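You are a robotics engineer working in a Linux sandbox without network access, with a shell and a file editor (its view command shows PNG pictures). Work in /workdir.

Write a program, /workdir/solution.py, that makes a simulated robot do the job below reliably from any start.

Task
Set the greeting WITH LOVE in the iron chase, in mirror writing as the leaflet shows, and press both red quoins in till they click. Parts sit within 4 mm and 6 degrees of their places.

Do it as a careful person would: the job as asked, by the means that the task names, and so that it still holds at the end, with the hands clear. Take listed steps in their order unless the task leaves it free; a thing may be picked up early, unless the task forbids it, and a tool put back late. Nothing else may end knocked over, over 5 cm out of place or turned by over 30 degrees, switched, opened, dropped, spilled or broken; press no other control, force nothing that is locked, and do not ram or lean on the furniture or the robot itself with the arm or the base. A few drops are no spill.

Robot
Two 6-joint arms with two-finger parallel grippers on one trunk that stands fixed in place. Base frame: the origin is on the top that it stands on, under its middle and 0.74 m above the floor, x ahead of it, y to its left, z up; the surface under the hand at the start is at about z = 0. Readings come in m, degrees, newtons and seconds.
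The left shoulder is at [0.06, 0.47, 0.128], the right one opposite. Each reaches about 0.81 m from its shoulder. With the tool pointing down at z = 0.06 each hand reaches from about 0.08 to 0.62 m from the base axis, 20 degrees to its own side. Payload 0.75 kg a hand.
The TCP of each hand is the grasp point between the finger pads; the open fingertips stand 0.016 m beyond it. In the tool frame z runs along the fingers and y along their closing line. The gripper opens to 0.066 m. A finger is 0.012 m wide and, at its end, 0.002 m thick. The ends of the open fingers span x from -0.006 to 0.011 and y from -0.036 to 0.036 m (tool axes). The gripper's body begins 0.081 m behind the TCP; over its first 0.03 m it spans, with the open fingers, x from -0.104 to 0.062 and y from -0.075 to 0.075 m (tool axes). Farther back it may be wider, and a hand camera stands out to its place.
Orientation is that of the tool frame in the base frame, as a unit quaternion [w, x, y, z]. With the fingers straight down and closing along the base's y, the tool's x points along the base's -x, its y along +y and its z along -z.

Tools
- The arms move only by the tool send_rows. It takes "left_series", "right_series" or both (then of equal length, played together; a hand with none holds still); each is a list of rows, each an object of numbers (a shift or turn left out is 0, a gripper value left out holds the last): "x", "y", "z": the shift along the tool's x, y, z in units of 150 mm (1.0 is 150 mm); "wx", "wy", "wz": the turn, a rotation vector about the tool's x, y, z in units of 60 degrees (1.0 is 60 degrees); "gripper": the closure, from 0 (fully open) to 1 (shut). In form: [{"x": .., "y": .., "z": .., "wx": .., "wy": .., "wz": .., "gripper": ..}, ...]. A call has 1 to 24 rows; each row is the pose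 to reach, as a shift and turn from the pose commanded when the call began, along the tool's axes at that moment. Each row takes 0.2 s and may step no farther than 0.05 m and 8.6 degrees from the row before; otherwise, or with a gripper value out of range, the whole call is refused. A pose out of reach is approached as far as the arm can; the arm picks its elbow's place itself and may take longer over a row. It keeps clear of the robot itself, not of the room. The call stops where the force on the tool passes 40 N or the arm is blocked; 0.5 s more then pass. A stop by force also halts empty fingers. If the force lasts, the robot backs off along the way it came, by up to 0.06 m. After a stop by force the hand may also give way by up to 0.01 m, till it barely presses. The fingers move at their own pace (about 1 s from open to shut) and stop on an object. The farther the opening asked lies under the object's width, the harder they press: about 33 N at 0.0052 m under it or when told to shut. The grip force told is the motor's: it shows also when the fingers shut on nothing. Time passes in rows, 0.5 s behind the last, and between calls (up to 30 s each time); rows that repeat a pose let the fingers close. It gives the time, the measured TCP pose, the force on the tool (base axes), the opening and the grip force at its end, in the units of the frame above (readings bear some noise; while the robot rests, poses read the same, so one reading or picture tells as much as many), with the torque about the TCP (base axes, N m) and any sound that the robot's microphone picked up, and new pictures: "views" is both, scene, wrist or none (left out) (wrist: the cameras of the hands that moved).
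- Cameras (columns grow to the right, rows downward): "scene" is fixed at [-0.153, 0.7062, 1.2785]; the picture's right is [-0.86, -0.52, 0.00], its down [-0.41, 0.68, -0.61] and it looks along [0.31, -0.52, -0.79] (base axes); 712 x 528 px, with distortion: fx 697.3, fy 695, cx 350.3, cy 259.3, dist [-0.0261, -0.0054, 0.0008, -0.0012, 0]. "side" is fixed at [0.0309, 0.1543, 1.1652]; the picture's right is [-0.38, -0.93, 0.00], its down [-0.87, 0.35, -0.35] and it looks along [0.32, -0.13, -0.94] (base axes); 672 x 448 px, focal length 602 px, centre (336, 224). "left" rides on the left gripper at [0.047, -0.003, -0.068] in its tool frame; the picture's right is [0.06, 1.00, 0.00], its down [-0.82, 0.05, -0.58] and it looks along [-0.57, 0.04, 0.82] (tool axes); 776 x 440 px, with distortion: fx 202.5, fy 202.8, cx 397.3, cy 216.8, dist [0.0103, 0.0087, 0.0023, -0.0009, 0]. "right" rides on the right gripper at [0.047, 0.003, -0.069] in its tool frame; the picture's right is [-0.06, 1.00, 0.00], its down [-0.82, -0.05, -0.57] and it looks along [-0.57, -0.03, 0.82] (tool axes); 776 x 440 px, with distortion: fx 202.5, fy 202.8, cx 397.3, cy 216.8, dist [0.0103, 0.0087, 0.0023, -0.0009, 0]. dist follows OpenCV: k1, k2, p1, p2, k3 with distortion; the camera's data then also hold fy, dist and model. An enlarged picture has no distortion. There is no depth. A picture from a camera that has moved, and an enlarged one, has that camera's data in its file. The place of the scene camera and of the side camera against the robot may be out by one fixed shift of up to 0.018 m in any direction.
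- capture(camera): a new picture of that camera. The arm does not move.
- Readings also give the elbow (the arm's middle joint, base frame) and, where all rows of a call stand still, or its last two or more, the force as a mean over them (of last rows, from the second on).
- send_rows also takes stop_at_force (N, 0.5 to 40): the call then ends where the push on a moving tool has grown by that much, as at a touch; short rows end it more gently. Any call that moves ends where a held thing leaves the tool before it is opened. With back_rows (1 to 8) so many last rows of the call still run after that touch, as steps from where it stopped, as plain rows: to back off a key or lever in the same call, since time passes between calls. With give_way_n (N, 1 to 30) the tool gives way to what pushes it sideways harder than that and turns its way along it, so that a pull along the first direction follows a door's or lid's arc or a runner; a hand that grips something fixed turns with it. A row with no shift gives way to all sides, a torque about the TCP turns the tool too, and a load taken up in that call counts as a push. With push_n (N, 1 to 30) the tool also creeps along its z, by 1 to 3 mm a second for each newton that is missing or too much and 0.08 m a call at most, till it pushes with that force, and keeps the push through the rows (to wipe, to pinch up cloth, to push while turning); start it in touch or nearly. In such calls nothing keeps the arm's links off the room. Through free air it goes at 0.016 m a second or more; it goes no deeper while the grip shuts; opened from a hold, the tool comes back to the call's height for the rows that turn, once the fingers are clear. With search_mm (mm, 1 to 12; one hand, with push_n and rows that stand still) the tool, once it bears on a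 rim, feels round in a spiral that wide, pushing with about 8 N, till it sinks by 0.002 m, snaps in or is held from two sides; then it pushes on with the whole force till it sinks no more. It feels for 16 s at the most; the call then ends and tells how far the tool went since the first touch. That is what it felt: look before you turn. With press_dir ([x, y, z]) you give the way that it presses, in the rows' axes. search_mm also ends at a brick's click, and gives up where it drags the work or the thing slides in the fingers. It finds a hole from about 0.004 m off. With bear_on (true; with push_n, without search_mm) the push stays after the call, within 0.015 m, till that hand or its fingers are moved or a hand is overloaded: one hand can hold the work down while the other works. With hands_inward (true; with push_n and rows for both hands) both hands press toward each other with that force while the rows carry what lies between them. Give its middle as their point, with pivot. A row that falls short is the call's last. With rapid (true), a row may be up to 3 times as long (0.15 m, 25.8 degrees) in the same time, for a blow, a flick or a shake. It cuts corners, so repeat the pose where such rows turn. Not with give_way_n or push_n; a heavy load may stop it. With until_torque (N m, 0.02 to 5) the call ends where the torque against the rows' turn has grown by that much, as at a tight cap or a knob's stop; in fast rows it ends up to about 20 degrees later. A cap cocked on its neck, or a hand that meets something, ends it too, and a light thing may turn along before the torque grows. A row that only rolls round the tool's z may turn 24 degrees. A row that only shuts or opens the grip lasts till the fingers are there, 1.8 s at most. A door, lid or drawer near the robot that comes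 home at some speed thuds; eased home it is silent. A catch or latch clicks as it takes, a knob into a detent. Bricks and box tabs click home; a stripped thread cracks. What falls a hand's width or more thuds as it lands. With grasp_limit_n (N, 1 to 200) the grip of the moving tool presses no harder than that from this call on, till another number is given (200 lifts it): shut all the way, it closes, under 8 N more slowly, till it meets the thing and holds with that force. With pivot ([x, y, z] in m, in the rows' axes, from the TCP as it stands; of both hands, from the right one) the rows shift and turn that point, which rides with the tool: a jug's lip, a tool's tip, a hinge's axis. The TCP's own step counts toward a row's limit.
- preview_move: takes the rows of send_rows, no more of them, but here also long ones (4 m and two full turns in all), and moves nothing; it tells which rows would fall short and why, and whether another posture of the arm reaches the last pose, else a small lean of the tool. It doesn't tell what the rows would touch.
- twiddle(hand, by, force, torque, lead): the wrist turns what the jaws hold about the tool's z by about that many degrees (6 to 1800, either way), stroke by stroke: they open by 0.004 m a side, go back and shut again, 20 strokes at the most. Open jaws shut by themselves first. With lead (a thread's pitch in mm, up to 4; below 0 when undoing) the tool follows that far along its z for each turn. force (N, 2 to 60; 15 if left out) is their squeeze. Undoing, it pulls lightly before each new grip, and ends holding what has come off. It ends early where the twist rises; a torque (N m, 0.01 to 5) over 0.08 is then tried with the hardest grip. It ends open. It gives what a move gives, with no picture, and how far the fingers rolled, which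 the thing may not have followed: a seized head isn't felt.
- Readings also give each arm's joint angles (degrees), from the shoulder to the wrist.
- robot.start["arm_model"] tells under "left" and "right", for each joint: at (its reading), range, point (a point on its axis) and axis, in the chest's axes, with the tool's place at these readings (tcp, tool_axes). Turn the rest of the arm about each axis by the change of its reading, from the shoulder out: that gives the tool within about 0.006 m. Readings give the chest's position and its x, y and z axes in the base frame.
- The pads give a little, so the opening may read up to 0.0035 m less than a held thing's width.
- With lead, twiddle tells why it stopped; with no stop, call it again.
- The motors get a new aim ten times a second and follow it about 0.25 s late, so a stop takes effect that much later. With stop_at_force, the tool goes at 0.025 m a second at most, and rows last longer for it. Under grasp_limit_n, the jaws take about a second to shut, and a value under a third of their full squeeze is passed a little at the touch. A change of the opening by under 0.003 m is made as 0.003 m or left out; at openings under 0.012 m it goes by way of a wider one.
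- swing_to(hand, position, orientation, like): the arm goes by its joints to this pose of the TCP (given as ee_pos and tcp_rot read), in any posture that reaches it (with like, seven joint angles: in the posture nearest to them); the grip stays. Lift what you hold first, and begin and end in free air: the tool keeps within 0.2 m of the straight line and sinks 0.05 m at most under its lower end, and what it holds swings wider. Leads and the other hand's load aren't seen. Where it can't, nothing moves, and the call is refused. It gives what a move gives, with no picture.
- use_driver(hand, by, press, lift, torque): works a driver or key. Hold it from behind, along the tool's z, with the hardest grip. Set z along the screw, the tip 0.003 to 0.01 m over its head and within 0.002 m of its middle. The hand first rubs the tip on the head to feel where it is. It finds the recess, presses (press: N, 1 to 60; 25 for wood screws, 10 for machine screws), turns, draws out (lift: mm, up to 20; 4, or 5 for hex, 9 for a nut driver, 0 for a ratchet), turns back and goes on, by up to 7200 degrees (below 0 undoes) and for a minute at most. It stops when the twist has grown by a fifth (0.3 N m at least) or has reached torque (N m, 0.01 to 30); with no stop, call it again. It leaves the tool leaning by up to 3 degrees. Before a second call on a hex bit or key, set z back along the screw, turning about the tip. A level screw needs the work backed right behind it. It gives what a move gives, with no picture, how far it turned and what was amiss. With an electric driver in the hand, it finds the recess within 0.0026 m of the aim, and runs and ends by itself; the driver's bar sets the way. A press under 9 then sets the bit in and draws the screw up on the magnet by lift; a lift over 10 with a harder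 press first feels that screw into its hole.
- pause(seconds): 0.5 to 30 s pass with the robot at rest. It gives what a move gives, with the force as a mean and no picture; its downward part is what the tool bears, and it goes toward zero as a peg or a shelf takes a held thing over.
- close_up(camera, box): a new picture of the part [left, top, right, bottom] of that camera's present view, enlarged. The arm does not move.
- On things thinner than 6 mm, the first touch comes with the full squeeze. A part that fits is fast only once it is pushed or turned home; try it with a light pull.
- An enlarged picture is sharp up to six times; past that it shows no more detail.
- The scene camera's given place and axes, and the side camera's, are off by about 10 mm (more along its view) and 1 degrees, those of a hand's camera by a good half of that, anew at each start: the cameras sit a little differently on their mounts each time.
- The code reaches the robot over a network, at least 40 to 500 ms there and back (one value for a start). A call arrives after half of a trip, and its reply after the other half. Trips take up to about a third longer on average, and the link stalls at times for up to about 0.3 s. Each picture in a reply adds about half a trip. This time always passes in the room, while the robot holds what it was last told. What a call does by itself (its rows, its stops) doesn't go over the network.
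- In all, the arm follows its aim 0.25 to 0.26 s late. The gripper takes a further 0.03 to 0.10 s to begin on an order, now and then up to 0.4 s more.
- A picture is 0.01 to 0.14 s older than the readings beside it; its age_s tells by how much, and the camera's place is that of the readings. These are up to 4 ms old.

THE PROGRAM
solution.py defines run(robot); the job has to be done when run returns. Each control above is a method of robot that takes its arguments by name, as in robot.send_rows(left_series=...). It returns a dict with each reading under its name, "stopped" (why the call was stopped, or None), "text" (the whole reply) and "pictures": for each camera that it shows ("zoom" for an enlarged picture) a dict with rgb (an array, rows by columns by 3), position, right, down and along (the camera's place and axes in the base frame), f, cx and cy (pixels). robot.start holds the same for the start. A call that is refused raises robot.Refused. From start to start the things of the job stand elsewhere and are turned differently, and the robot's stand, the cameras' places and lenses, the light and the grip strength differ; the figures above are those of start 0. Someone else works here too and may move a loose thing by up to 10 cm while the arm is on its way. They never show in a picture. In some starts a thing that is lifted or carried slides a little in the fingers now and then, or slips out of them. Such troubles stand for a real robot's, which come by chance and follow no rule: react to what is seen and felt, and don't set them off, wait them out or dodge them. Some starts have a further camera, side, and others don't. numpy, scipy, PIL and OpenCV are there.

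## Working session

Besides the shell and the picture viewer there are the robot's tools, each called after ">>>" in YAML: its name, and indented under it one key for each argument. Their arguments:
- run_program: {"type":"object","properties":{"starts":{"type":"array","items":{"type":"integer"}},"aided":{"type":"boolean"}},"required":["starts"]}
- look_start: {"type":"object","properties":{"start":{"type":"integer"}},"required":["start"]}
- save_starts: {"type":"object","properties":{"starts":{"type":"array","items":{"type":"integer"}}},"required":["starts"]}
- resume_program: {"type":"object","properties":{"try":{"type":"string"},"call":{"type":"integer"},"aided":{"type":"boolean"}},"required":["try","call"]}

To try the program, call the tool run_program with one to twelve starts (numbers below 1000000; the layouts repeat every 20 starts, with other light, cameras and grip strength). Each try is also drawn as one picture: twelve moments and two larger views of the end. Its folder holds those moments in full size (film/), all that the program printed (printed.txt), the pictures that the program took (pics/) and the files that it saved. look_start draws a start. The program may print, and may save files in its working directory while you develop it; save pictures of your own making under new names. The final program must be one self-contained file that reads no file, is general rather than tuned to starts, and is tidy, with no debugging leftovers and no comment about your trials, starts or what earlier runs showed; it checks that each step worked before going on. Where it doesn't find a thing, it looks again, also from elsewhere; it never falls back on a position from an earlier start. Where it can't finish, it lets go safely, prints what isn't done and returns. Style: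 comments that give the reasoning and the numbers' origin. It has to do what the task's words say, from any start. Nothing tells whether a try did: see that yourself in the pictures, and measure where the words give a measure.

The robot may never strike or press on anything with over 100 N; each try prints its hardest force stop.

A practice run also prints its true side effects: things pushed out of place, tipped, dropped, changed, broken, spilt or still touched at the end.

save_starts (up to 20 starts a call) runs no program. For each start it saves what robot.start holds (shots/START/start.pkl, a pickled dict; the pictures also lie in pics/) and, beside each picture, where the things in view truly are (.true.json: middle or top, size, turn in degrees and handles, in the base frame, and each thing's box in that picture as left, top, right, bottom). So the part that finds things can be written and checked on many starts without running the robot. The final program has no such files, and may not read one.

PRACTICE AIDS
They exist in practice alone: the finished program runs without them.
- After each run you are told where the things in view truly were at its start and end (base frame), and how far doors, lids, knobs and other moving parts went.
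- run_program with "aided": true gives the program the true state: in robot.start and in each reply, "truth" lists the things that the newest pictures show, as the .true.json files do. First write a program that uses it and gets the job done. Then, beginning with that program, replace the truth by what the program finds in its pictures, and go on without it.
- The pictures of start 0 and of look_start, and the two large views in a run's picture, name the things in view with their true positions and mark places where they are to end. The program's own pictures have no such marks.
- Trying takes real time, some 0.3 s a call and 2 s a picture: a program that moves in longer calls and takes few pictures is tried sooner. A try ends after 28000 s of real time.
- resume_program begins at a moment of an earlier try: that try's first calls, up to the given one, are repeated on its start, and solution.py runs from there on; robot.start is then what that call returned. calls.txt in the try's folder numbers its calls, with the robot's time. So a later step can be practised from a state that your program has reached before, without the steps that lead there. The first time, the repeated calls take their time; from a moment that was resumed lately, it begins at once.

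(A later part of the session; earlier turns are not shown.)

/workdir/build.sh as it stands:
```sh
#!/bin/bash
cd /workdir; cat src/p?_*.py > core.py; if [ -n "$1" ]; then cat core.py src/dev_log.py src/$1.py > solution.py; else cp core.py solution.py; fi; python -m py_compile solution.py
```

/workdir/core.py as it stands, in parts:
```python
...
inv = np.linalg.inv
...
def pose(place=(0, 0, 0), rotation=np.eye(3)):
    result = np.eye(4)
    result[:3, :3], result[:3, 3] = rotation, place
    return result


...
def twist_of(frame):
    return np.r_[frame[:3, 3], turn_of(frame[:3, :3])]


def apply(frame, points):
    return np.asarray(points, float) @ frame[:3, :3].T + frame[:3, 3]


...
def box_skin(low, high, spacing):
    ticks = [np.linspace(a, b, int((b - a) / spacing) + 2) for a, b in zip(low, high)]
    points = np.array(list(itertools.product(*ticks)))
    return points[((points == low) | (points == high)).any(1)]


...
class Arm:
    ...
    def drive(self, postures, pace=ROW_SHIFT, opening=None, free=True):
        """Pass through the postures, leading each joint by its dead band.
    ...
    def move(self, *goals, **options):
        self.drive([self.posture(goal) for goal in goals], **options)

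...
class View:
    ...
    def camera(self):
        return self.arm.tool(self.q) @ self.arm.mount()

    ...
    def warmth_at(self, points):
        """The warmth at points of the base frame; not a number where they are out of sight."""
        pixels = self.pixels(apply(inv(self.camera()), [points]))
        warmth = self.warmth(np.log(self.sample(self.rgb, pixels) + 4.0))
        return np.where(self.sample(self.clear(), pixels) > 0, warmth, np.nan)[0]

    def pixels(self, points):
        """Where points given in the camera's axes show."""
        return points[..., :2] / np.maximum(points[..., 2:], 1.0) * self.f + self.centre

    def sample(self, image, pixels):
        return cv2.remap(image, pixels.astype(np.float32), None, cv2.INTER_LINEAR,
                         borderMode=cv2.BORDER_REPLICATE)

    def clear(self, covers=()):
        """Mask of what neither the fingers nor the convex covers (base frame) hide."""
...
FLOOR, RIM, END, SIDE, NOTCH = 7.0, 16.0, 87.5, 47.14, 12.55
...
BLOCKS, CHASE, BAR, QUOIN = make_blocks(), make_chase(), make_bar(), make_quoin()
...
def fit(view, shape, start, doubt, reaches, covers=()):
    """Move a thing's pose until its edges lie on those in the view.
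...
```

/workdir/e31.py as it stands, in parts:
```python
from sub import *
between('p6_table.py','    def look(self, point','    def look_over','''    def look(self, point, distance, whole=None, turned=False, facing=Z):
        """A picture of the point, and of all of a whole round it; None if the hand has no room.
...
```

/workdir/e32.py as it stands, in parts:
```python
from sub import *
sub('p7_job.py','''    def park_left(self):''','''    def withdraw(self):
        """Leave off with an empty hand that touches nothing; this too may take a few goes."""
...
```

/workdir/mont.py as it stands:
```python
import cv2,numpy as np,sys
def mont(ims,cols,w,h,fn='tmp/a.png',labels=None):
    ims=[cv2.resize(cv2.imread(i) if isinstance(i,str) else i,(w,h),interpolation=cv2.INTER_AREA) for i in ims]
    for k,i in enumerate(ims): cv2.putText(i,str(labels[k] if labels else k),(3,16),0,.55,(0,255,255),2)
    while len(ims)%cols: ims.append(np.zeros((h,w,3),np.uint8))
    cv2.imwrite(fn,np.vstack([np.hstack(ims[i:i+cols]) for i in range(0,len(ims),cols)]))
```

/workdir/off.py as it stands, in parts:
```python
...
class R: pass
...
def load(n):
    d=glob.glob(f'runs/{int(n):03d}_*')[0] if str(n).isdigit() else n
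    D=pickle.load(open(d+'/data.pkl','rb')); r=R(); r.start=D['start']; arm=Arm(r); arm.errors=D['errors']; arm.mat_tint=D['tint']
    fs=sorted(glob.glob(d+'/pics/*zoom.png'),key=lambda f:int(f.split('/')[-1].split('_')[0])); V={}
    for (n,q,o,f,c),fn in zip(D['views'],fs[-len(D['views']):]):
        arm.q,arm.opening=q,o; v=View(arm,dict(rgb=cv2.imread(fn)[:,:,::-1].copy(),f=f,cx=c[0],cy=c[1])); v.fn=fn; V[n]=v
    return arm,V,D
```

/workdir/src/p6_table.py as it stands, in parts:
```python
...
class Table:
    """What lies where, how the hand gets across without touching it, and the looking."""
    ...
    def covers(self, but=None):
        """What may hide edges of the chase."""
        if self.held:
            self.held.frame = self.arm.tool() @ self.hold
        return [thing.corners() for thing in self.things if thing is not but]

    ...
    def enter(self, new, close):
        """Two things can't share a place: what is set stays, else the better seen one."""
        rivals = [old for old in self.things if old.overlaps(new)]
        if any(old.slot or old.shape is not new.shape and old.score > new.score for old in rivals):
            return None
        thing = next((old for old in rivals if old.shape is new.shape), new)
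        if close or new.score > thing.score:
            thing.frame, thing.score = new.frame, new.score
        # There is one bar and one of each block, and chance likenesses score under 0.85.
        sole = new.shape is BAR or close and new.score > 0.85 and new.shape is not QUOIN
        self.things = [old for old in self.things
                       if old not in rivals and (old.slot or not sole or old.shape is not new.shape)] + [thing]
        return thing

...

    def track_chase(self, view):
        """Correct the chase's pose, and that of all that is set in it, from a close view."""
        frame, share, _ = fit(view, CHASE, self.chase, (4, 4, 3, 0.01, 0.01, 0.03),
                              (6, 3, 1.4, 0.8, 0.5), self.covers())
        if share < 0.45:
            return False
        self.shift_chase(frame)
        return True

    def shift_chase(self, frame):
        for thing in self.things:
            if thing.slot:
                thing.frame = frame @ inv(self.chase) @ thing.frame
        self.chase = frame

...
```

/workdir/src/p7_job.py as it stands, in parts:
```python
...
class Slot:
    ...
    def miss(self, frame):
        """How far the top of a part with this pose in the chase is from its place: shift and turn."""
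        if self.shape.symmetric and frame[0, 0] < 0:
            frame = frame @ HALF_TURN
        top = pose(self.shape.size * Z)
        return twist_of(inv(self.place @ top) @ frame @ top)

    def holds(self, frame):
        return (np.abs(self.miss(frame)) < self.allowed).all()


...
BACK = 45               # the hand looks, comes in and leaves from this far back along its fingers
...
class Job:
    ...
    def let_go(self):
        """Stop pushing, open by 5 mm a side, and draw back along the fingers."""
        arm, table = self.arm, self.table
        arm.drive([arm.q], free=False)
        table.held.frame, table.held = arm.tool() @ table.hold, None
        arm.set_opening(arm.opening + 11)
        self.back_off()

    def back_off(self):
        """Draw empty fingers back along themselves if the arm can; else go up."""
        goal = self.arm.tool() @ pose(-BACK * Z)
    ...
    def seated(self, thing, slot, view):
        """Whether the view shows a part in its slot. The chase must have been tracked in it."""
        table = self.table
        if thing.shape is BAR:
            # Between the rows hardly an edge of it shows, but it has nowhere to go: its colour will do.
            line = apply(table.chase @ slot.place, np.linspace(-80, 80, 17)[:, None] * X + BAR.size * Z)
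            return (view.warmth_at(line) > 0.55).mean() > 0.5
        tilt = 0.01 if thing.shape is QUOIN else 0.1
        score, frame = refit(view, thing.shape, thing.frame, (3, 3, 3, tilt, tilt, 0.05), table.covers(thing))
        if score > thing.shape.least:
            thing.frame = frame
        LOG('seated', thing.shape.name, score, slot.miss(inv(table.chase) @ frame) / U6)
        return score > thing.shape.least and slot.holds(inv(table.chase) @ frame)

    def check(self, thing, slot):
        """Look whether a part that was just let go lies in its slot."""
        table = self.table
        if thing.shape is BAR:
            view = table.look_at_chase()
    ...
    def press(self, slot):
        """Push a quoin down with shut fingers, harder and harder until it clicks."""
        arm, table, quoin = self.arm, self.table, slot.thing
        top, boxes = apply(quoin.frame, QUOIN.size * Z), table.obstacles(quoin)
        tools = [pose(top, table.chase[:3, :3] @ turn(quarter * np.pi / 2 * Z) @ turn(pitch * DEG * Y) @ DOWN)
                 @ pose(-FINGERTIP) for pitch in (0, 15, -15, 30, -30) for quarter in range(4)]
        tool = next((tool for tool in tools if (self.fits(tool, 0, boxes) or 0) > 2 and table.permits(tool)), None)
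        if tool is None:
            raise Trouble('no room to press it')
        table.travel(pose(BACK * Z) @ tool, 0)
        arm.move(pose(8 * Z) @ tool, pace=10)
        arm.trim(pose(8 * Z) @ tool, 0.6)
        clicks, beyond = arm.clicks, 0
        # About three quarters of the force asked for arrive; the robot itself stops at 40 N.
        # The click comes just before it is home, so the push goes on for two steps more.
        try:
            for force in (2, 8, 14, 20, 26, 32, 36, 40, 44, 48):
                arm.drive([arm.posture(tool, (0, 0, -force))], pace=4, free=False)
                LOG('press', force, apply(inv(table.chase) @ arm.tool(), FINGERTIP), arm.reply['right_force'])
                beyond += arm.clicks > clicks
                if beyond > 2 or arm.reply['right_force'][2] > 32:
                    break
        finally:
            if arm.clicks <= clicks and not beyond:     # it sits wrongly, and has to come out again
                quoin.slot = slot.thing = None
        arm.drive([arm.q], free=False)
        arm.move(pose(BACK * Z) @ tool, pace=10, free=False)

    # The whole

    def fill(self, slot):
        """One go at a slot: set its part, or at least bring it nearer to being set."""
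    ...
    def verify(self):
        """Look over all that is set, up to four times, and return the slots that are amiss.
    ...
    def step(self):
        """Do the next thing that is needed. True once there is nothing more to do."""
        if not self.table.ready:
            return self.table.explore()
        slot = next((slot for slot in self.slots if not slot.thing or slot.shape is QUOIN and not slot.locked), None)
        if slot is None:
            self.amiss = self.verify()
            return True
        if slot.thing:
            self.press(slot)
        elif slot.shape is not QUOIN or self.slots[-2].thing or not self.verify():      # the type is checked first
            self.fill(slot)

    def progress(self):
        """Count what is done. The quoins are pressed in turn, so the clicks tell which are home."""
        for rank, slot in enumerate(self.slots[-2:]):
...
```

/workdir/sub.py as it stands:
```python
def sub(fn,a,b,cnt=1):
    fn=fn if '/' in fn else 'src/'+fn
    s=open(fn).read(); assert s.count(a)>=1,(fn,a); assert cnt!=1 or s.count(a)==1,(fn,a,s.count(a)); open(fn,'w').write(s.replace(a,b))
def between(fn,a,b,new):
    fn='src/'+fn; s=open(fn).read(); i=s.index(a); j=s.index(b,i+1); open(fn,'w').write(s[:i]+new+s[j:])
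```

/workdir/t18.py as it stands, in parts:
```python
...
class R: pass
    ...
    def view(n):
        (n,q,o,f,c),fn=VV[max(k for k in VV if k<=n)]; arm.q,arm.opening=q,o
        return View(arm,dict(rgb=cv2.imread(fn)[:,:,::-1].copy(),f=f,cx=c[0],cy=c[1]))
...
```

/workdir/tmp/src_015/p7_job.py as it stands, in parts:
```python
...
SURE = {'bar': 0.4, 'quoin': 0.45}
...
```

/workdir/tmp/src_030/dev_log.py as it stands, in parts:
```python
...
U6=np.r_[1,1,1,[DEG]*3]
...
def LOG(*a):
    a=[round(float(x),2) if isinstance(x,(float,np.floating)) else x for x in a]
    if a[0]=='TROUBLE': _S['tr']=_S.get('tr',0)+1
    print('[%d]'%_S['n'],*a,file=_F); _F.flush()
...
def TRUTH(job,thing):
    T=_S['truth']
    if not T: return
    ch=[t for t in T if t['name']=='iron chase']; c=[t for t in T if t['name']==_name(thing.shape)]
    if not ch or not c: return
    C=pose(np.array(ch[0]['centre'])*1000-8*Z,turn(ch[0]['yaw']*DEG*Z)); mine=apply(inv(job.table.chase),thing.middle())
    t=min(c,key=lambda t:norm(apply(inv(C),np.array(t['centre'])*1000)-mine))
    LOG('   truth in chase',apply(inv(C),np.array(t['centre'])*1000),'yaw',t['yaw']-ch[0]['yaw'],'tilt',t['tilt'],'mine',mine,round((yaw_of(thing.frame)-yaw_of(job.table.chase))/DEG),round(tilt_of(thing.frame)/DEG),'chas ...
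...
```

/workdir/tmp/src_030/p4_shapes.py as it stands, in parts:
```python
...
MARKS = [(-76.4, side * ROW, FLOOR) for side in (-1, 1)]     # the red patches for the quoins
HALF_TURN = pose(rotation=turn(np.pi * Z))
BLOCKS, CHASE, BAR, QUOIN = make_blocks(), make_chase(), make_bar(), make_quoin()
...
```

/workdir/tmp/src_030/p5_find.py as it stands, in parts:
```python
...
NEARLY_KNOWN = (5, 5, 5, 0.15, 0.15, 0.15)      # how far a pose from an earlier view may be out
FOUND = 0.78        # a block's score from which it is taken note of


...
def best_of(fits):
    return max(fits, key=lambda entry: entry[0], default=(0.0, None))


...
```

```bash
cd /workdir; cat > t32.py <<'E'
from off import *
import os
def ring(grow,z):
    p=box_skin(CHASE.low*(1,1,0)-(grow,grow,0),CHASE.high*(1,1,0)+(grow,grow,1),5)
    p=p[(np.abs(p[:,:2])>=CHASE.high[:2]+grow-.01).any(1)&(p[:,2]==0)]; return p+z*Z
RIMP=ring(-3,RIM); OUT=ring(16,0)
for r in ('031_start43','031_start48','031_start37','031_start46'):
    arm,V,D=load('runs/'+r); R=pickle.load(open('tmp/track_'+r+'.pkl','rb'))
    ref=R[0]['after']; print(r)
    for e in R:
        v=V.get(e['n']) or V[max(k for k in V if k<=e['n'])]
        res=[]
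        for reaches in ((6,3,1.4,.8,.5),(2,1.4,.8,.5)):
            f,sh,_=fit(v,CHASE,e['before'],(4,4,3,.01,.01,.03),reaches,e['covers']); res.append((sh,f))
        f=res[0][1]
        def seen(P):
            px=v.pixels(apply(inv(v.camera())@f,P)[None]); ok=v.sample(v.clear(e['covers']),px)[0]>0
            return v.warmth_at(apply(f,P))[ok]
        a,b=seen(RIMP),seen(OUT)
        s1=(np.abs(a)<.17).mean() if len(a) else 0; s2=((b>.25)&(b<.55)).mean() if len(b) else 0
        err=[twist_of(inv(ref)@x[1])[:3] for x in res]
        if max(np.abs(err[0][:2]).max(),np.abs(err[1][:2]).max())>1.7 or s1>.03 or s2>.1 or res[0][0]<.55:
            print(e['n'],e['ok'],'before',twist_of(inv(ref)@e['before'])[:3],'wide %.2f'%res[0][0],err[0],'narrow %.2f'%res[1][0],err[1],'mat %.2f/%d iron %.2f/%d'%(s1,len(a),s2,len(b)))
E
python3 t32.py
```

```text
031_start43
195 True before [-1.34  0.53  0.15] wide 0.75 [-0.06  0.37 -0.25] narrow 0.76 [ 0.03  0.35 -0.28] mat 0.00/37 iron 0.12/50
229 True before [-1.04  0.63 -0.39] wide 0.83 [-0.48  0.44  0.07] narrow 0.86 [-0.53  0.42  0.06] mat 0.00/42 iron 0.18/56
268 True before [53.48 26.92 -0.38] wide 0.59 [48.49 23.3  -1.91] narrow 0.56 [54.2  26.69 -0.13] mat 0.39/28 iron 0.51/35
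279 True before [48.49 23.3  -1.91] wide 0.61 [49.42 20.84 -2.94] narrow 0.58 [48.77 23.74 -1.71] mat 0.40/25 iron 0.52/29
287 True before [49.42 20.84 -2.94] wide 0.53 [50.6  18.97 -4.74] narrow 0.60 [51.33 20.57 -1.78] mat 0.45/22 iron 0.48/25
311 True before [50.6  18.97 -4.74] wide 0.46 [51.49 17.44 -6.08] narrow 0.46 [51.64 18.71 -4.25] mat 0.55/100 iron 0.32/120
332 True before [51.49 17.44 -6.08] wide 0.54 [ 51.34  11.56 -11.57] narrow 0.62 [51.79 16.11 -7.54] mat 0.07/30 iron 0.62/55
345 True before [ 51.34  11.56 -11.57] wide 0.62 [ 52.04   6.9  -16.69] narrow 0.54 [ 50.15  10.53 -12.25] mat 0.00/33 iron 0.60/57
402 True before [-1.3   1.32 -1.24] wide 0.91 [-2.01  1.9  -1.11] narrow 0.91 [-2.02  1.89 -1.14] mat 0.00/99 iron 0.00/119
417 True before [-1.41  1.44 -1.13] wide 0.73 [-0.89  1.96 -0.85] narrow 0.72 [-0.89  1.97 -0.8 ] mat 0.00/111 iron 0.00/133
439 True before [-0.89  1.96 -0.85] wide 0.82 [-0.6   0.74  0.16] narrow 0.83 [-0.66  0.73  0.17] mat 0.00/41 iron 0.19/57
475 True before [-0.62  1.14 -0.02] wide 0.79 [-0.37  0.6   0.03] narrow 0.79 [-0.36  0.69  0.11] mat 0.00/29 iron 0.28/39
486 True before [-0.37  0.6   0.03] wide 0.82 [-0.44  1.23  0.08] narrow 0.81 [-0.41  1.24  0.1 ] mat 0.00/54 iron 0.23/65
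526 True before [-0.44  0.91  0.51] wide 0.73 [-1.78  0.71  1.06] narrow 0.73 [-1.74  0.76  0.99] mat 0.00/46 iron 0.02/42
562 True before [-1.37  1.29  0.53] wide 0.86 [-1.71  1.15  0.94] narrow 0.82 [-1.68  1.16  0.92] mat 0.00/36 iron 0.00/61
585 True before [-1.71  1.15  0.94] wide 0.77 [-1.72  1.09  0.09] narrow 0.80 [-1.72  1.1   0.15] mat 0.00/8 iron 0.00/34
621 True before [-0.37  1.    0.23] wide 0.98 [-0.75  1.92 -0.15] narrow 0.95 [-0.75  1.91 -0.15] mat 0.00/37 iron 0.02/45
634 True before [-0.75  1.92 -0.15] wide 0.96 [-0.66  2.07 -0.17] narrow 0.96 [-0.67  2.05 -0.13] mat 0.00/54 iron 0.00/54
720 True before [-0.66  2.07 -0.17] wide 0.89 [-0.38  2.13 -0.29] narrow 0.89 [-0.38  2.12 -0.22] mat 0.00/58 iron 0.02/47
734 True before [-0.38  2.13 -0.29] wide 0.90 [-0.58  2.72  0.06] narrow 0.91 [-0.58  2.72  0.07] mat 0.00/74 iron 0.00/53
762 True before [-0.9   1.16 -0.74] wide 0.91 [-1.73  1.37 -1.2 ] narrow 0.92 [-1.7   1.4  -0.84] mat 0.00/115 iron 0.00/143
766 True before [-1.73  1.37 -1.2 ] wide 0.94 [-1.77  1.42 -1.  ] narrow 0.94 [-1.78  1.42 -0.93] mat 0.00/113 iron 0.00/147
770 True before [-1.77  1.42 -1.  ] wide 0.94 [-1.87  1.39 -0.74] narrow 0.94 [-1.88  1.4  -0.59] mat 0.00/113 iron 0.00/120
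795 True before [-1.87  1.39 -0.74] wide 0.55 [-6.04  1.27 -0.06] narrow 0.74 [-0.47  1.25 -0.01] mat 0.07/28 iron 0.03/31
808 True before [-6.04  1.27 -0.06] wide 0.67 [-6.76  1.02 -0.64] narrow 0.66 [-6.78  1.41 -0.22] mat 0.38/40 iron 0.00/58
891 True before [-6.76  1.02 -0.64] wide 0.92 [-1.09  1.37 -0.44] narrow 0.76 [-5.34  1.61 -0.46] mat 0.00/25 iron 0.03/37
031_start48
299 True before [-15.18 -58.34  -0.03] wide 0.50 [-14.07 -56.02  -1.72] narrow 0.40 [-15.39 -58.28  -0.11] mat 0.40/35 iron 0.08/37
307 False before [-14.07 -56.02  -1.72] wide 0.42 [-11.11 -55.03  -0.95] narrow 0.47 [-14.27 -56.01  -1.68] mat 0.41/34 iron 0.11/38
324 False before [-14.07 -56.02  -1.72] wide 0.31 [-14.4  -56.11  -2.19] narrow 0.32 [-13.96 -55.8   -1.9 ] mat 0.51/96 iron 0.16/122
384 True before [ 0.22 -0.35 -1.18] wide 0.79 [-1.98  0.35 -0.32] narrow 0.95 [-0.05  0.23 -0.48] mat 0.00/46 iron 0.03/39
395 True before [-1.98  0.35 -0.32] wide 0.63 [-2.15 -0.29 -0.06] narrow 0.64 [-2.1  -0.22 -0.04] mat 0.00/55 iron 0.00/43
463 True before [-0.08  0.45 -0.44] wide 0.96 [ 0.31  0.4  -0.29] narrow 0.97 [ 0.25  0.47 -0.43] mat 0.00/61 iron 0.14/73
829 True before [ 0.41  0.42 -0.06] wide 0.87 [ 0.56 -2.31 -0.35] narrow 0.70 [ 0.35 -0.18 -0.73] mat 0.00/99 iron 0.00/118
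1087 True before [ 0.44  0.36 -0.34] wide 0.93 [0.55 0.13 0.03] narrow 0.94 [0.57 0.14 0.04] mat 0.00/46 iron 0.22/65
1120 True before [ 0.87  1.12 -0.02] wide 0.87 [1.53 0.02 0.09] narrow 0.93 [1.74 0.03 0.06] mat 0.00/34 iron 0.02/41
031_start37
203 False before [ 51.24 -32.37   0.12] wide 0.23 [ 52.93 -30.76  -4.68] narrow 0.21 [ 49.16 -32.59  -0.09] mat 0.69/39 iron 0.31/48
220 False before [ 51.24 -32.37   0.12] wide 0.18 [ 49.96 -34.37  -2.9 ] narrow 0.19 [ 50.73 -32.03  -0.02] mat 0.62/120 iron 0.08/112
031_start46
205 False before [-57.16  21.35   0.81] wide 0.45 [-57.95  19.6    1.14] narrow 0.43 [-57.56  20.68   0.97] mat 0.54/48 iron 0.48/52
223 False before [-57.16  21.35   0.81] wide 0.29 [-60.17  20.76   5.17] narrow 0.33 [-57.87  21.43   1.73] mat 0.73/109 iron 0.08/111
320 True before [-1.16  0.38  0.9 ] wide 0.84 [-0.42  0.77  0.94] narrow 0.82 [-0.43  0.76  0.94] mat 0.00/48 iron 0.16/63
475 True before [-0.26  0.89  0.03] wide 0.94 [-0.14  1.01  0.53] narrow 0.94 [-0.18  1.02  0.49] mat 0.00/70 iron 0.20/75
751 True before [-0.28  0.37  1.06] wide 0.93 [-1.31  1.88  0.75] narrow 0.94 [-1.59  1.36  0.06] mat 0.00/48 iron 0.00/67
```

```bash
cd /workdir; cat > e33.py <<'E'
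from sub import *
between('p6_table.py','    def track_chase(','    def shift_chase','''    def track_chase(self, view):
        """Correct the chase's pose, and that of all that is set in it, from a close view."""
        # A wide search may catch a neighbouring edge, a narrow one may fall short.
        share, frame = best_of(fit(view, CHASE, self.chase, (4, 4, 3, 0.01, 0.01, 0.03), (*first, 1.4, 0.8, 0.5),
                                   self.covers())[1::-1] for first in ((6, 3), (2,)))
        # The long edges alone would also suit a chase that has slid along itself.
        rim = view.warmth_at(apply(frame, RIM_LINE))
        if share < 0.45 or (np.abs(rim) < 0.17).sum() > 0.2 * np.isfinite(rim).sum():
            return False
        self.shift_chase(frame)
        return True

''')
sub('p4_shapes.py','''HALF_TURN = ''','''RIM_LINE = np.array([point for point in box_skin((-98, -57, RIM), (98, 57, RIM + 1), 5)
                     if point[2] == RIM and (abs(point[0]) == 98 or abs(point[1]) == 57)])
HALF_TURN = ''')
sub('p7_job.py','''        if score > thing.shape.least:
            thing.frame = frame
        LOG('seated', thing.shape.name, score, slot.miss(inv(table.chase) @ frame) / U6)
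        return score > thing.shape.least and slot.holds(inv(table.chase) @ frame)
''','''        LOG('seated', thing.shape.name, score, slot.miss(inv(table.chase) @ frame) / U6)
        # Seen from one side, a block wedged askew can pass for a level one at a glance.
        if score < (QUOIN.least if thing.shape is QUOIN else SURE):
            return False
        thing.frame = frame
        return slot.holds(inv(table.chase) @ frame)
''')
sub('p5_find.py','''FOUND = 0.78        # a block's score from which it is taken note of
''','''FOUND, SURE = 0.78, 0.85        # a block's score from which it is noted, and above any chance likeness
''')
sub('p6_table.py','''        # There is one bar and one of each block, and chance likenesses score under 0.85.
        sole = new.shape is BAR or close and new.score > 0.85 and''','''        # There is just one bar, and one of each block.
        sole = new.shape is BAR or close and new.score > SURE and''')
sub('p7_job.py','''                    break
        finally:
            if arm.clicks <= clicks and not beyond:     # it sits wrongly, and has to come out again
                quoin.slot = slot.thing = None
        arm.drive([arm.q], free=False)
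        arm.move(pose(BACK * Z) @ tool, pace=10, free=False)
''','''                    break
            arm.drive([arm.q], free=False)
            arm.move(pose(BACK * Z) @ tool, pace=10, free=False)
        finally:
            if arm.clicks <= clicks and not beyond:     # it sits wrongly, and has to come out again
                quoin.slot = slot.thing = None
''')
sub('p7_job.py','''        if slot.thing:
            self.press(slot)
        elif slot.shape is not QUOIN or self.slots[-2].thing or not self.verify():      # the type is checked first
            self.fill(slot)
''','''        if slot.thing:
            self.verify()       # the last chance, as the quoin locks its row
            if slot.thing:
                self.press(slot)
        elif slot.shape is not QUOIN or self.slots[-2].thing or not self.verify():      # the type is checked first
            self.fill(slot)
''')
E
python3 e33.py; ./build.sh dev_e; cat > t33.py <<'E'
from off import *
for r in ('031_start43','031_start48','031_start37','031_start46'):
    arm,V,D=load('runs/'+r); R=pickle.load(open('tmp/track_'+r+'.pkl','rb')); T=Table(arm); out=[]
    for e in R:
        v=V.get(e['n']) or V[max(k for k in V if k<=e['n'])]
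        T.chase=e['before']; T.covers=lambda:e['covers']
        ok=T.track_chase(v); rim=v.warmth_at(apply(T.chase,RIM_LINE)); s=(np.abs(rim)<.17).sum()/max(1,np.isfinite(rim).sum())
        if not ok or s>.03: out.append((e['n'],ok,round(float(s),2)))
    print(r,len(R),out)
E
python3 t33.py
```

```text
031_start43 52 [(268, False, 0.22), (279, False, 0.23), (287, False, 0.25), (311, False, 0.5), (332, False, 0.28), (808, False, 0.31)]
031_start48 52 [(299, False, 0.27), (307, False, 0.28), (324, False, 0.45)]
031_start37 40 [(203, False, 0.62), (220, False, 0.63)]
031_start46 38 [(205, False, 0.55), (223, False, 0.69)]
```

```bash
cd /workdir; sed -i 's/> 0.2 \* np.isfinite(rim)/> 0.12 * np.isfinite(rim)/' src/p6_table.py; ./build.sh dev_e; grep -n "isfinite(rim)" solution.py
```

```text
1492:        if share < 0.45 or (np.abs(rim) < 0.17).sum() > 0.12 * np.isfinite(rim).sum():
```

>>> run_program:
  starts: [43,44,47,50,56,59]
  aided: true

```text
start 43: the program ran to its end; ended at 1404 s after 1007 calls; force stops 0; side effects: none; picture: runs/032_start43/film.png
truly, at the start (base frame, m): iron chase middle [0.327, -0.21, 0.017], turned -89.0 degrees; wooden spacing bar middle [0.462, -0.208, 0.023], turned -89.0 degrees; letter o block middle [0.453, 0.066, 0.021], turned 85.0 degrees; letter t block middle [0.407, -0.363, 0.021], turned -49.0 degrees; heart block middle [0.157, -0.101, 0.017], turned -49.0 degrees; letter w block middle [0.185, -0.014, 0.021], turned 13.0 degrees; letter e block middle [0.477, 0.012, 0.021], turned 155.0 degrees; letter v block middle [0.201, -0.175, 0.021], turned -160.0 degrees; letter h block middle [0.306, -0.486, 0.021], turned 47.0 degrees; letter l block middle [0.234, -0.275, 0.021],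 turned 151.0 degrees; hexagon block middle [0.506, -0.218, 0.021], turned 4.0 degrees; letter i block middle [0.195, -0.404, 0.021], turned 20.0 degrees; red spring quoin middle [0.268, -0.351, 0.019], turned -103.0 degrees; red spring quoin middle [0.473, -0.481, 0.019], turned -133.0 degrees; letter k block middle [0.243, 0.023, 0.021], turned -84.0 degrees; letter n block middle [0.467, -0.048, 0.021], turned -94.0 degrees
truly, at the end (base frame, m): iron chase middle [0.327, -0.211, 0.017], turned -89.0 degrees; wooden spacing bar middle [0.328, -0.211, 0.022], turned -89.0 degrees; letter o block middle [0.298, -0.227, 0.028], turned -89.0 degrees; letter t block middle [0.357, -0.227, 0.028], turned -89.0 degrees; heart block middle [0.299, -0.284, 0.028], turned -89.0 degrees; letter w block middle [0.358, -0.278, 0.028], turned -89.0 degrees; letter e block middle [0.298, -0.162, 0.028], turned -89.0 degrees; letter v block middle [0.298, -0.192, 0.028], turned -89.0 degrees; letter h block middle [0.357, -0.197, 0.028], turned 91.0 degrees; letter l block middle [0.299, -0.257, 0.028], turned -89.0 degrees; hexagon block middle [0.356, -0.165, 0.028], turned -89.0 degrees; letter i block middle [0.358, -0.25, 0.028], turned 91.0 degrees; red spring quoin middle [0.355, -0.135, 0.026], turned -89.0 degrees; red spring quoin middle [0.297, -0.136, 0.026], turned -90.0 degrees; letter f block middle [0.324, -0.371, 0.021], turned -87.0 degrees; green project board middle [0.357, -0.21, 0.009], turned -89.0 degrees
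Trying again: the chase is no longer where it was
DONE 1007 troubles 1 []

start 44: the program ran to its end; ended at 1665 s after 1496 calls; force stops 0; side effects: none; picture: runs/032_start44/film.png
truly, at the start (base frame, m): iron chase middle [0.35, -0.217, 0.017], turned -90.0 degrees; wooden spacing bar middle [0.485, -0.217, 0.023], turned -90.0 degrees; letter o block middle [0.146, -0.178, 0.012], turned -111.0 degrees; letter t block middle [0.498, 0.064, 0.021], turned 59.0 degrees; heart block middle [0.395, 0.028, 0.021], turned -174.0 degrees; letter w block middle [0.241, -0.234, 0.021], turned -163.0 degrees; letter e block middle [0.419, -0.066, 0.021], turned -77.0 degrees; letter v block middle [0.205, -0.092, 0.021], turned 136.0 degrees; letter h block middle [0.183, -0.428, 0.016], turned 8.0 degrees; letter l block middle [0.216, -0.331, 0.021], turned 56.0 degrees; hexagon block middle [0.279, -0.439, 0.021], turned 45.0 degrees; letter i block middle [0.434, -0.354, 0.021], turned -157.0 degrees; red spring quoin middle [0.478, -0.395, 0.019], turned -163.0 degrees; red spring quoin middle [0.187, -0.477, 0.015], turned 82.0 degrees; letter f block middle [0.344, -0.377, 0.021], turned -88.0 degrees; brown spacer strip middle [0.455, 0.387, 0.021], turned -90.0 degrees
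truly, at the end (base frame, m): iron chase middle [0.35, -0.218, 0.017], turned -90.0 degrees; wooden spacing bar middle [0.35, -0.218, 0.022], turned -90.0 degrees; letter o block middle [0.321, -0.233, 0.028], turned -90.0 degrees; letter t block middle [0.379, -0.234, 0.028], turned -90.0 degrees; heart block middle [0.321, -0.29, 0.028], turned -90.0 degrees; letter w block middle [0.379, -0.285, 0.028], turned -90.0 degrees; letter e block middle [0.32, -0.168, 0.028], turned -90.0 degrees; letter v block middle [0.321, -0.198, 0.028], turned -90.0 degrees; letter h block middle [0.379, -0.204, 0.028], turned 90.0 degrees; letter l block middle [0.321, -0.263, 0.028], turned -90.0 degrees; hexagon block middle [0.379, -0.172, 0.028], turned 90.0 degrees; letter i block middle [0.379, -0.257, 0.028], turned 90.0 degrees; red spring quoin middle [0.379, -0.142, 0.026], turned 89.0 degrees; red spring quoin middle [0.321, -0.142, 0.026], turned -89.0 degrees; letter f block middle [0.344, -0.377, 0.021], turned -88.0 degrees; green project board middle [0.38, -0.217, 0.009], turned -90.0 degrees
Trying again: the chase is no longer where it was
Trying again: the fingers did not get round it
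Trying again: the arm stopped: stopped in row 5 (right hand): the held thing left the tool; the commanded pose is now the measured one
Trying again: it is no longer as it was seen
Trying again: it is no longer as it was seen
Trying again: it is no longer as it was seen
Trying again: it is no longer as it was seen
Trying again: it lies the other way up
DONE 1496 troubles 8 []

start 47: the program ran to its end; ended at 1798 s after 1530 calls; force stops 0; side effects: none; picture: runs/032_start47/film.png
truly, at the start (base frame, m): iron chase middle [0.35, -0.217, 0.017], turned -90.0 degrees; wooden spacing bar middle [0.485, -0.217, 0.023], turned -90.0 degrees; letter o block middle [0.393, -0.049, 0.021], turned 122.0 degrees; letter t block middle [0.441, -0.189, 0.021], turned 91.0 degrees; heart block middle [0.212, 0.018, 0.021], turned -90.0 degrees; letter w block middle [0.215, -0.221, 0.021], turned -47.0 degrees; letter e block middle [0.497, 0.044, 0.021], turned -162.0 degrees; letter v block middle [0.21, -0.124, 0.021], turned -176.0 degrees; letter h block middle [0.243, -0.477, 0.021], turned 153.0 degrees; letter l block middle [0.237, -0.279, 0.021], turned 170.0 degrees; hexagon block middle [0.348, -0.464, 0.021], turned -97.0 degrees; letter i block middle [0.499, -0.354, 0.021], turned 81.0 degrees; red spring quoin middle [0.247, -0.354, 0.019], turned -38.0 degrees; red spring quoin middle [0.172, -0.408, 0.011], turned -28.0 degrees; brown spacer strip middle [0.455, 0.387, 0.021], turned -90.0 degrees; teal back cover middle [0.35, 0.387, 0.037], turned -90.0 degrees
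truly, at the end (base frame, m): iron chase middle [0.35, -0.218, 0.017], turned -90.0 degrees; wooden spacing bar middle [0.35, -0.218, 0.022], turned -90.0 degrees; letter o block middle [0.32, -0.233, 0.028], turned -90.0 degrees; letter t block middle [0.379, -0.234, 0.028], turned -90.0 degrees; heart block middle [0.32, -0.29, 0.028], turned -90.0 degrees; letter w block middle [0.379, -0.285, 0.028], turned -90.0 degrees; letter e block middle [0.32, -0.168, 0.028], turned -90.0 degrees; letter v block middle [0.321, -0.198, 0.028], turned -90.0 degrees; letter h block middle [0.379, -0.204, 0.028], turned -90.0 degrees; letter l block middle [0.32, -0.263, 0.028], turned -90.0 degrees; hexagon block middle [0.38, -0.172, 0.028], turned -90.0 degrees; letter i block middle [0.379, -0.257, 0.028], turned 90.0 degrees; red spring quoin middle [0.379, -0.142, 0.026], turned -90.0 degrees; red spring quoin middle [0.321, -0.142, 0.026], turned -90.0 degrees; green project board middle [0.38, -0.217, 0.009], turned -90.0 degrees; brown spacer strip middle [0.455, 0.387, 0.021], turned -90.0 degrees
Trying again: the chase is no longer where it was
Trying again: it is no longer as it was seen
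Trying again: it is no longer as it was seen
DONE 1530 troubles 3 []

start 50: the program ran to its end; ended at 1442 s after 1183 calls; force stops 0; side effects: none; picture: runs/032_start50/film.png
truly, at the start (base frame, m): iron chase middle [0.35, -0.217, 0.017], turned -90.0 degrees; wooden spacing bar middle [0.485, -0.217, 0.023], turned -90.0 degrees; letter o block middle [0.252, -0.377, 0.021], turned 75.0 degrees; letter t block middle [0.345, 0.057, 0.021], turned -36.0 degrees; heart block middle [0.205, -0.137, 0.021], turned 25.0 degrees; letter w block middle [0.333, -0.046, 0.021], turned 10.0 degrees; letter e block middle [0.223, -0.02, 0.021], turned -172.0 degrees; letter v block middle [0.19, -0.294, 0.018], turned 153.0 degrees; letter h block middle [0.26, -0.491, 0.021], turned 118.0 degrees; letter l block middle [0.073, -0.254, 0.012], turned -93.0 degrees; hexagon block middle [0.504, -0.485, 0.021], turned 76.0 degrees; letter i block middle [0.159, -0.382, 0.012], turned -178.0 degrees; red spring quoin middle [0.537, -0.412, 0.019], turned 46.0 degrees; red spring quoin middle [0.441, -0.464, 0.019], turned -1.0 degrees; letter f block middle [0.344, -0.377, 0.021], turned -88.0 degrees; brown spacer strip middle [0.455, 0.387, 0.021], turned -90.0 degrees
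truly, at the end (base frame, m): iron chase middle [0.35, -0.218, 0.017], turned -90.0 degrees; wooden spacing bar middle [0.35, -0.217, 0.022], turned -90.0 degrees; letter o block middle [0.321, -0.233, 0.028], turned 90.0 degrees; letter t block middle [0.379, -0.234, 0.028], turned -90.0 degrees; heart block middle [0.321, -0.29, 0.028], turned -90.0 degrees; letter w block middle [0.38, -0.285, 0.028], turned -90.0 degrees; letter e block middle [0.321, -0.168, 0.028], turned -90.0 degrees; letter v block middle [0.321, -0.198, 0.028], turned -90.0 degrees; letter h block middle [0.379, -0.204, 0.028], turned 90.0 degrees; letter l block middle [0.321, -0.263, 0.028], turned -90.0 degrees; hexagon block middle [0.38, -0.171, 0.028], turned 90.0 degrees; letter i block middle [0.379, -0.257, 0.028], turned -90.0 degrees; red spring quoin middle [0.321, -0.142, 0.026], turned -90.0 degrees; red spring quoin middle [0.379, -0.142, 0.026], turned 89.0 degrees; green project board middle [0.38, -0.217, 0.009], turned -90.0 degrees; letter f block middle [0.344, -0.377, 0.021], turned -88.0 degrees
Trying again: that grip is out of reach
Trying again: the chase is no longer where it was
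Trying again: it is no longer as it was seen
Trying again: it is no longer as it was seen
DONE 1183 troubles 4 []

start 56: the program ran to its end; ended at 1513 s after 1077 calls; force stops 0; side effects: none; picture: runs/032_start56/film.png
truly, at the start (base frame, m): iron chase middle [0.35, -0.217, 0.017], turned -90.0 degrees; wooden spacing bar middle [0.485, -0.217, 0.023], turned -90.0 degrees; letter o block middle [0.163, -0.001, 0.012], turned 25.0 degrees; letter t block middle [0.433, 0.044, 0.021], turned -66.0 degrees; heart block middle [0.498, 0.016, 0.021], turned 76.0 degrees; letter w block middle [0.366, 0.065, 0.021], turned -121.0 degrees; letter e block middle [0.253, -0.129, 0.021], turned 173.0 degrees; letter v block middle [0.422, -0.49, 0.021], turned -87.0 degrees; letter h block middle [0.191, -0.433, 0.018], turned 90.0 degrees; letter l block middle [0.335, -0.486, 0.021], turned 24.0 degrees; hexagon block middle [0.521, -0.367, 0.021], turned -52.0 degrees; letter i block middle [0.23, -0.32, 0.021], turned -160.0 degrees; red spring quoin middle [0.397, -0.439, 0.019], turned -97.0 degrees; red spring quoin middle [0.515, -0.475, 0.019], turned 100.0 degrees; brown spacer strip middle [0.455, 0.387, 0.021], turned -90.0 degrees; teal back cover middle [0.35, 0.387, 0.037], turned -90.0 degrees
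truly, at the end (base frame, m): iron chase middle [0.35, -0.218, 0.017], turned -90.0 degrees; wooden spacing bar middle [0.35, -0.218, 0.022], turned -90.0 degrees; letter o block middle [0.321, -0.233, 0.028], turned -90.0 degrees; letter t block middle [0.379, -0.234, 0.028], turned -90.0 degrees; heart block middle [0.321, -0.29, 0.028], turned -90.0 degrees; letter w block middle [0.379, -0.285, 0.028], turned -90.0 degrees; letter e block middle [0.32, -0.168, 0.028], turned -90.0 degrees; letter v block middle [0.32, -0.198, 0.028], turned -90.0 degrees; letter h block middle [0.379, -0.204, 0.028], turned -90.0 degrees; letter l block middle [0.321, -0.263, 0.028], turned -90.0 degrees; hexagon block middle [0.379, -0.172, 0.028], turned -90.0 degrees; letter i block middle [0.379, -0.257, 0.028], turned -90.0 degrees; red spring quoin middle [0.321, -0.142, 0.026], turned -90.0 degrees; red spring quoin middle [0.379, -0.142, 0.026], turned 89.0 degrees; brown spacer strip middle [0.455, 0.387, 0.021], turned -90.0 degrees; teal back cover middle [0.35, 0.387, 0.037], turned -90.0 degrees
Trying again: the chase is no longer where it was
DONE 1077 troubles 1 []

start 59: the program ran to its end; ended at 1636 s after 1273 calls; force stops 0; side effects: none; picture: runs/032_start59/film.png
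truly, at the start (base frame, m): iron chase middle [0.35, -0.217, 0.017], turned -90.0 degrees; wooden spacing bar middle [0.485, -0.217, 0.023], turned -90.0 degrees; letter o block middle [0.135, -0.185, 0.012], turned 152.0 degrees; letter t block middle [0.474, 0.016, 0.021], turned -178.0 degrees; heart block middle [0.273, -0.076, 0.021], turned 15.0 degrees; letter w block middle [0.228, -0.141, 0.021], turned 109.0 degrees; letter e block middle [0.354, -0.054, 0.021], turned -140.0 degrees; letter v block middle [0.235, -0.446, 0.021], turned 166.0 degrees; letter h block middle [0.222, -0.218, 0.021], turned 163.0 degrees; letter l block middle [0.108, -0.348, 0.012], turned 175.0 degrees; hexagon block middle [0.235, -0.361, 0.021], turned -138.0 degrees; letter i block middle [0.441, -0.317, 0.021], turned 177.0 degrees; red spring quoin middle [0.53, -0.414, 0.019], turned -126.0 degrees; red spring quoin middle [0.339, -0.493, 0.019], turned 74.0 degrees; brown spacer strip middle [0.455, 0.387, 0.021], turned -90.0 degrees; teal back cover middle [0.35, 0.387, 0.037], turned -90.0 degrees
truly, at the end (base frame, m): iron chase middle [0.35, -0.218, 0.017], turned -90.0 degrees; wooden spacing bar middle [0.35, -0.218, 0.022], turned -90.0 degrees; letter o block middle [0.32, -0.233, 0.028], turned 90.0 degrees; letter t block middle [0.379, -0.234, 0.028], turned -90.0 degrees; heart block middle [0.32, -0.29, 0.028], turned -90.0 degrees; letter w block middle [0.379, -0.285, 0.028], turned -90.0 degrees; letter e block middle [0.32, -0.168, 0.028], turned -90.0 degrees; letter v block middle [0.32, -0.198, 0.028], turned -90.0 degrees; letter h block middle [0.379, -0.204, 0.028], turned -90.0 degrees; letter l block middle [0.32, -0.263, 0.028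], turned -90.0 degrees; hexagon block middle [0.379, -0.172, 0.028], turned -90.0 degrees; letter i block middle [0.379, -0.257, 0.028], turned 90.0 degrees; red spring quoin middle [0.32, -0.142, 0.026], turned 90.0 degrees; red spring quoin middle [0.379, -0.142, 0.026], turned 91.0 degrees; green project board middle [0.38, -0.217, 0.009], turned -90.0 degrees; brown spacer strip middle [0.455, 0.387, 0.021], turned -90.0 degrees
Trying again: the chase is no longer where it was
Trying again: it is no longer as it was seen
Trying again: it does not lie in its place
Trying again: it is no longer as it was seen
DONE 1273 troubles 4 []
```

```bash
cd /workdir; cp -r src tmp/src_032; cat > build.sh <<'E'
#!/bin/bash
cd /workdir; cat src/p?_*.py > core.py
if [ -n "$1" ]; then cat core.py src/dev_log.py src/$1.py > solution.py
else grep -vE '^\s*(LOG|TRUTH)\(|^\s*before = table.chase$' core.py > solution.py; fi
python -m py_compile solution.py
E
./build.sh; wc -l solution.py; grep -nE "LOG|TRUTH|U6|truth|open\(" solution.py; awk 'length>120{print FILENAME":"FNR": "length": "$0}' src/p?_*.py | grep -v "LOG("; python3 -m pyflakes solution.py 2>&1 | head; python3 - <<'E'
import ast,re,collections
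s=open('/workdir/solution.py').read(); t=ast.parse(s)
words=collections.Counter(re.findall(r'[A-Za-z_]\w*',re.sub(r'#.*','',s)))
names=[n.name for n in ast.walk(t) if isinstance(n,(ast.FunctionDef,ast.ClassDef))]
names+=[x.id for n in t.body if isinstance(n,ast.Assign) for g in n.targets for x in ast.walk(g) if isinstance(x,ast.Name)]
names+=[n.attr for n in ast.walk(t) if isinstance(n,ast.Attribute) and isinstance(n.ctx,ast.Store)]
print('used once:',sorted({n for n in names if words[n]<2}))
for f in ast.walk(t):
    if isinstance(f,ast.FunctionDef):
        st={n.id for n in ast.walk(f) if isinstance(n,ast.Name) and isinstance(n.ctx,ast.Store)}|{a.arg for a in f.args.args}
        ld={n.id for n in ast.walk(f) if isinstance(n,ast.Name) and isinstance(n.ctx,ast.Load)}
        u=st-ld-{'_','self'}
        if u: print(f.name,u)
E
for s in 43 44 47 50 56 59; do echo -n "$s: "; grep -oE "heard: [a-z, ]+" runs/032_start$s/log.txt | sed 's/heard: //' | tr '\n' '|'; echo; done; grep -B6 "does not lie" runs/032_start59/log.txt | cut -c1-170;  grep -B6 "did not get round" runs/032_start44/log.txt | cut -c1-170
```

```text
2084 solution.py
src/p5_find.py:265: 124:         count, labels = cv2.connectedComponents(cv2.morphologyEx(np.uint8(raised > least), cv2.MORPH_OPEN, np.ones((7, 7))))
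src/p7_job.py:476: 123:         lowest = apply(arm.tool() @ table.hold, table.held.shape.corners) if table.held else [apply(arm.tool(), FINGERTIP)]
src/p7_job.py:558: 123:             name = slot.shape.name + {1: ' of the upper row', -1: ' of the lower row'}[slot.side] * (slot.shape is not BAR)
python3.13: No module named pyflakes
used once: []
edges_from {'eye'}
43: snap|snap|
44: snap|snap|
47: snap|snap|
50: snap|snap|
56: snap|snap|
59: snap|pop|snap|snap|
[816] chase [-0.23  0.29  0.57 -0.04 -0.11  0.13]
[817] held 0.89 [-0.46  0.23  0.49  0.47  0.98 -0.34]
[817]    truth in chase [36. 30. 57.] yaw 180.0 tilt 10 mine [35.53 29.33 56.45] 0 10 chase [0.35, -0.217, 0.017] -90.0
[821] in [-3.57  2.01  1.81  0.08  0.18 -0.01] [3.1, -0.6, 5.3]
[822] slid [-2.48  0.81  3.09  0.26  0.48 -0.02] [-0.8, 4.8, 0.3]
[827] seated I -0.1 [-5.25 -0.47  2.4  -2.71 -2.52 -1.82]
[827] TROUBLE Trouble('it does not lie in its place')
[244] seated I 0.97 [-0.71 -0.79  1.41 -0.3  -1.28  0.17]
[244]    truth in chase [38. 29. 19.] yaw 180.0 tilt 0 mine [39.05 28.72 19.91] 0 2 chase [0.35, -0.217, 0.017] -90.0
[248] inspect T [499.81  65.18  18.92] True 0.96 1
[252] take T [0. 1. 0.] 30 [ 0.  0. 16.] 48.0 0.93 [ 0.2   0.1   0.3  -0.64  0.17 -0.32]
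[253]    truth in chase [-281.  148.   12.] yaw 149.0 tilt 0 mine [-281.48  147.53   11.78] 149 0 chase [0.35, -0.217, 0.017] -90.0
[263] down [3.47 0.01 3.86] [-3.0, -4.5, -2.4]
[263] TROUBLE Trouble('the fingers did not get round it')
```

```bash
cd /workdir; cat runs/0*/log.txt | grep -oE "heard: [^']*" | sort | uniq -c | sort -rn | head -20; python3 - <<'E'
import pickle
D=pickle.load(open('runs/032_start59/data.pkl','rb'))
print([r['text'] for k,r in D['rec'] if isinstance(r,dict) and 'heard' in r['text']][0])
print([list(r.keys()) for k,r in D['rec'] if isinstance(r,dict) and 'heard' in r['text']][0])
E
grep -A12 -m1 "press 2 " runs/032_start59/log.txt | cut -c1-150
```

```text
     70 heard: snap
      7 heard: pop
      1 heard: thud, thud, thud
      1 heard: thud
time_s: 1481.8
left_ee_pos: [0.3941, 0.4685, 0.2021]
left_tcp_rot: [-0.009, 0.001, 1.0, 0.003]
left_force: [0.3, 0.5, 0.0]
left_wrist_torque: [-0.05, -0.03, -0.02]
left_gripper_width: 0.0661
left_grip_force: 0.0
left_joint angles: [0.4, -3.8, 0.0, 99.5, -0.3, 85.5, 0.3]
left_elbow: [0.0991, 0.4701, 0.4309]
right_ee_pos: [0.3772, -0.1498, 0.0516]
right_tcp_rot: [-0.012, 0.683, 0.73, -0.005]
right_force: [-0.6, 0.1, 15.7]
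right_wrist_torque: [0.06, -0.19, 0.05]
right_gripper_width: 0.0
right_grip_force: 23.1
right_joint angles: [44.7, 24.7, 0.0, 89.8, 1.4, 66.0, 130.3]
right_elbow: [0.188, -0.3441, 0.3761]
right joints allow a turn about the tool's z of: [40.0, -300.0]
chest position: [0.0, -0.0, 0.128]
chest axes: [[1.0, 0.0, 0.0002], [0.0, 1.0, -0.0001], [-0.0002, 0.0001, 1.0]]
heard: snap
['stopped', 'text', 'time_s', 'left_ee_pos', 'left_tcp_rot', 'left_force', 'left_wrist_torque', 'left_gripper_width', 'left_grip_force', 'left_joint angles', 'left_elbow', 'right_ee_pos', 'right_tcp_rot', 'right_force', 'right_wrist_torque', 'right_gripper_width', 'right_grip_force', 'right_joint angles', 'right_elbow', "right joints allow a turn about the tool's z of", 'chest position', 'chest axes', 'heard', 'truth', 'pictures']
[1175] press 2 [-73.31  26.82  27.54] [-4.8, -4.3, -2.0]
[1176] press 8 [-73.31  27.4   27.06] [-1.1, -1.5, 4.7]
[1177] press 14 [-73.27  27.03  26.94] [-2.6, -2.3, 8.7]
[1178]    TEXT send_rows  [0.3772, -0.1498, 0.0516] [-0.6, 0.1, 15.7] 0.0 ['heard: snap']
[1178] press 20 [-73.29  27.12  26.64] [-0.6, 0.1, 15.7]
[1179] press 26 [-73.29  27.15  26.55] [-3.1, -1.5, 18.6]
[1180] press 32 [-73.21  27.14  26.53] [-3.5, -3.0, 22.3]
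[1182]    TEXT send_rows  [0.3777, -0.1488, 0.0966] [-0.2, 1.6, -0.4] 0.0 ['heard: pop']
[1187] seated W 0.98 [-0.87  0.29  1.4  -1.57  0.09 -0.05]
[1187] seated I 0.98 [-0.86  0.3   1.31 -1.57  0.51  0.26]
[1187] seated T 0.99 [-0.85  0.3   1.55 -1.91  0.04  0.3 ]
[1187] seated H 0.98 [-0.73  0.31  1.18 -1.79  0.77  0.3 ]
[1187] seated hexagon 0.95 [-0.17 -0.55  2.7  -1.61  0.3   0.62]
```

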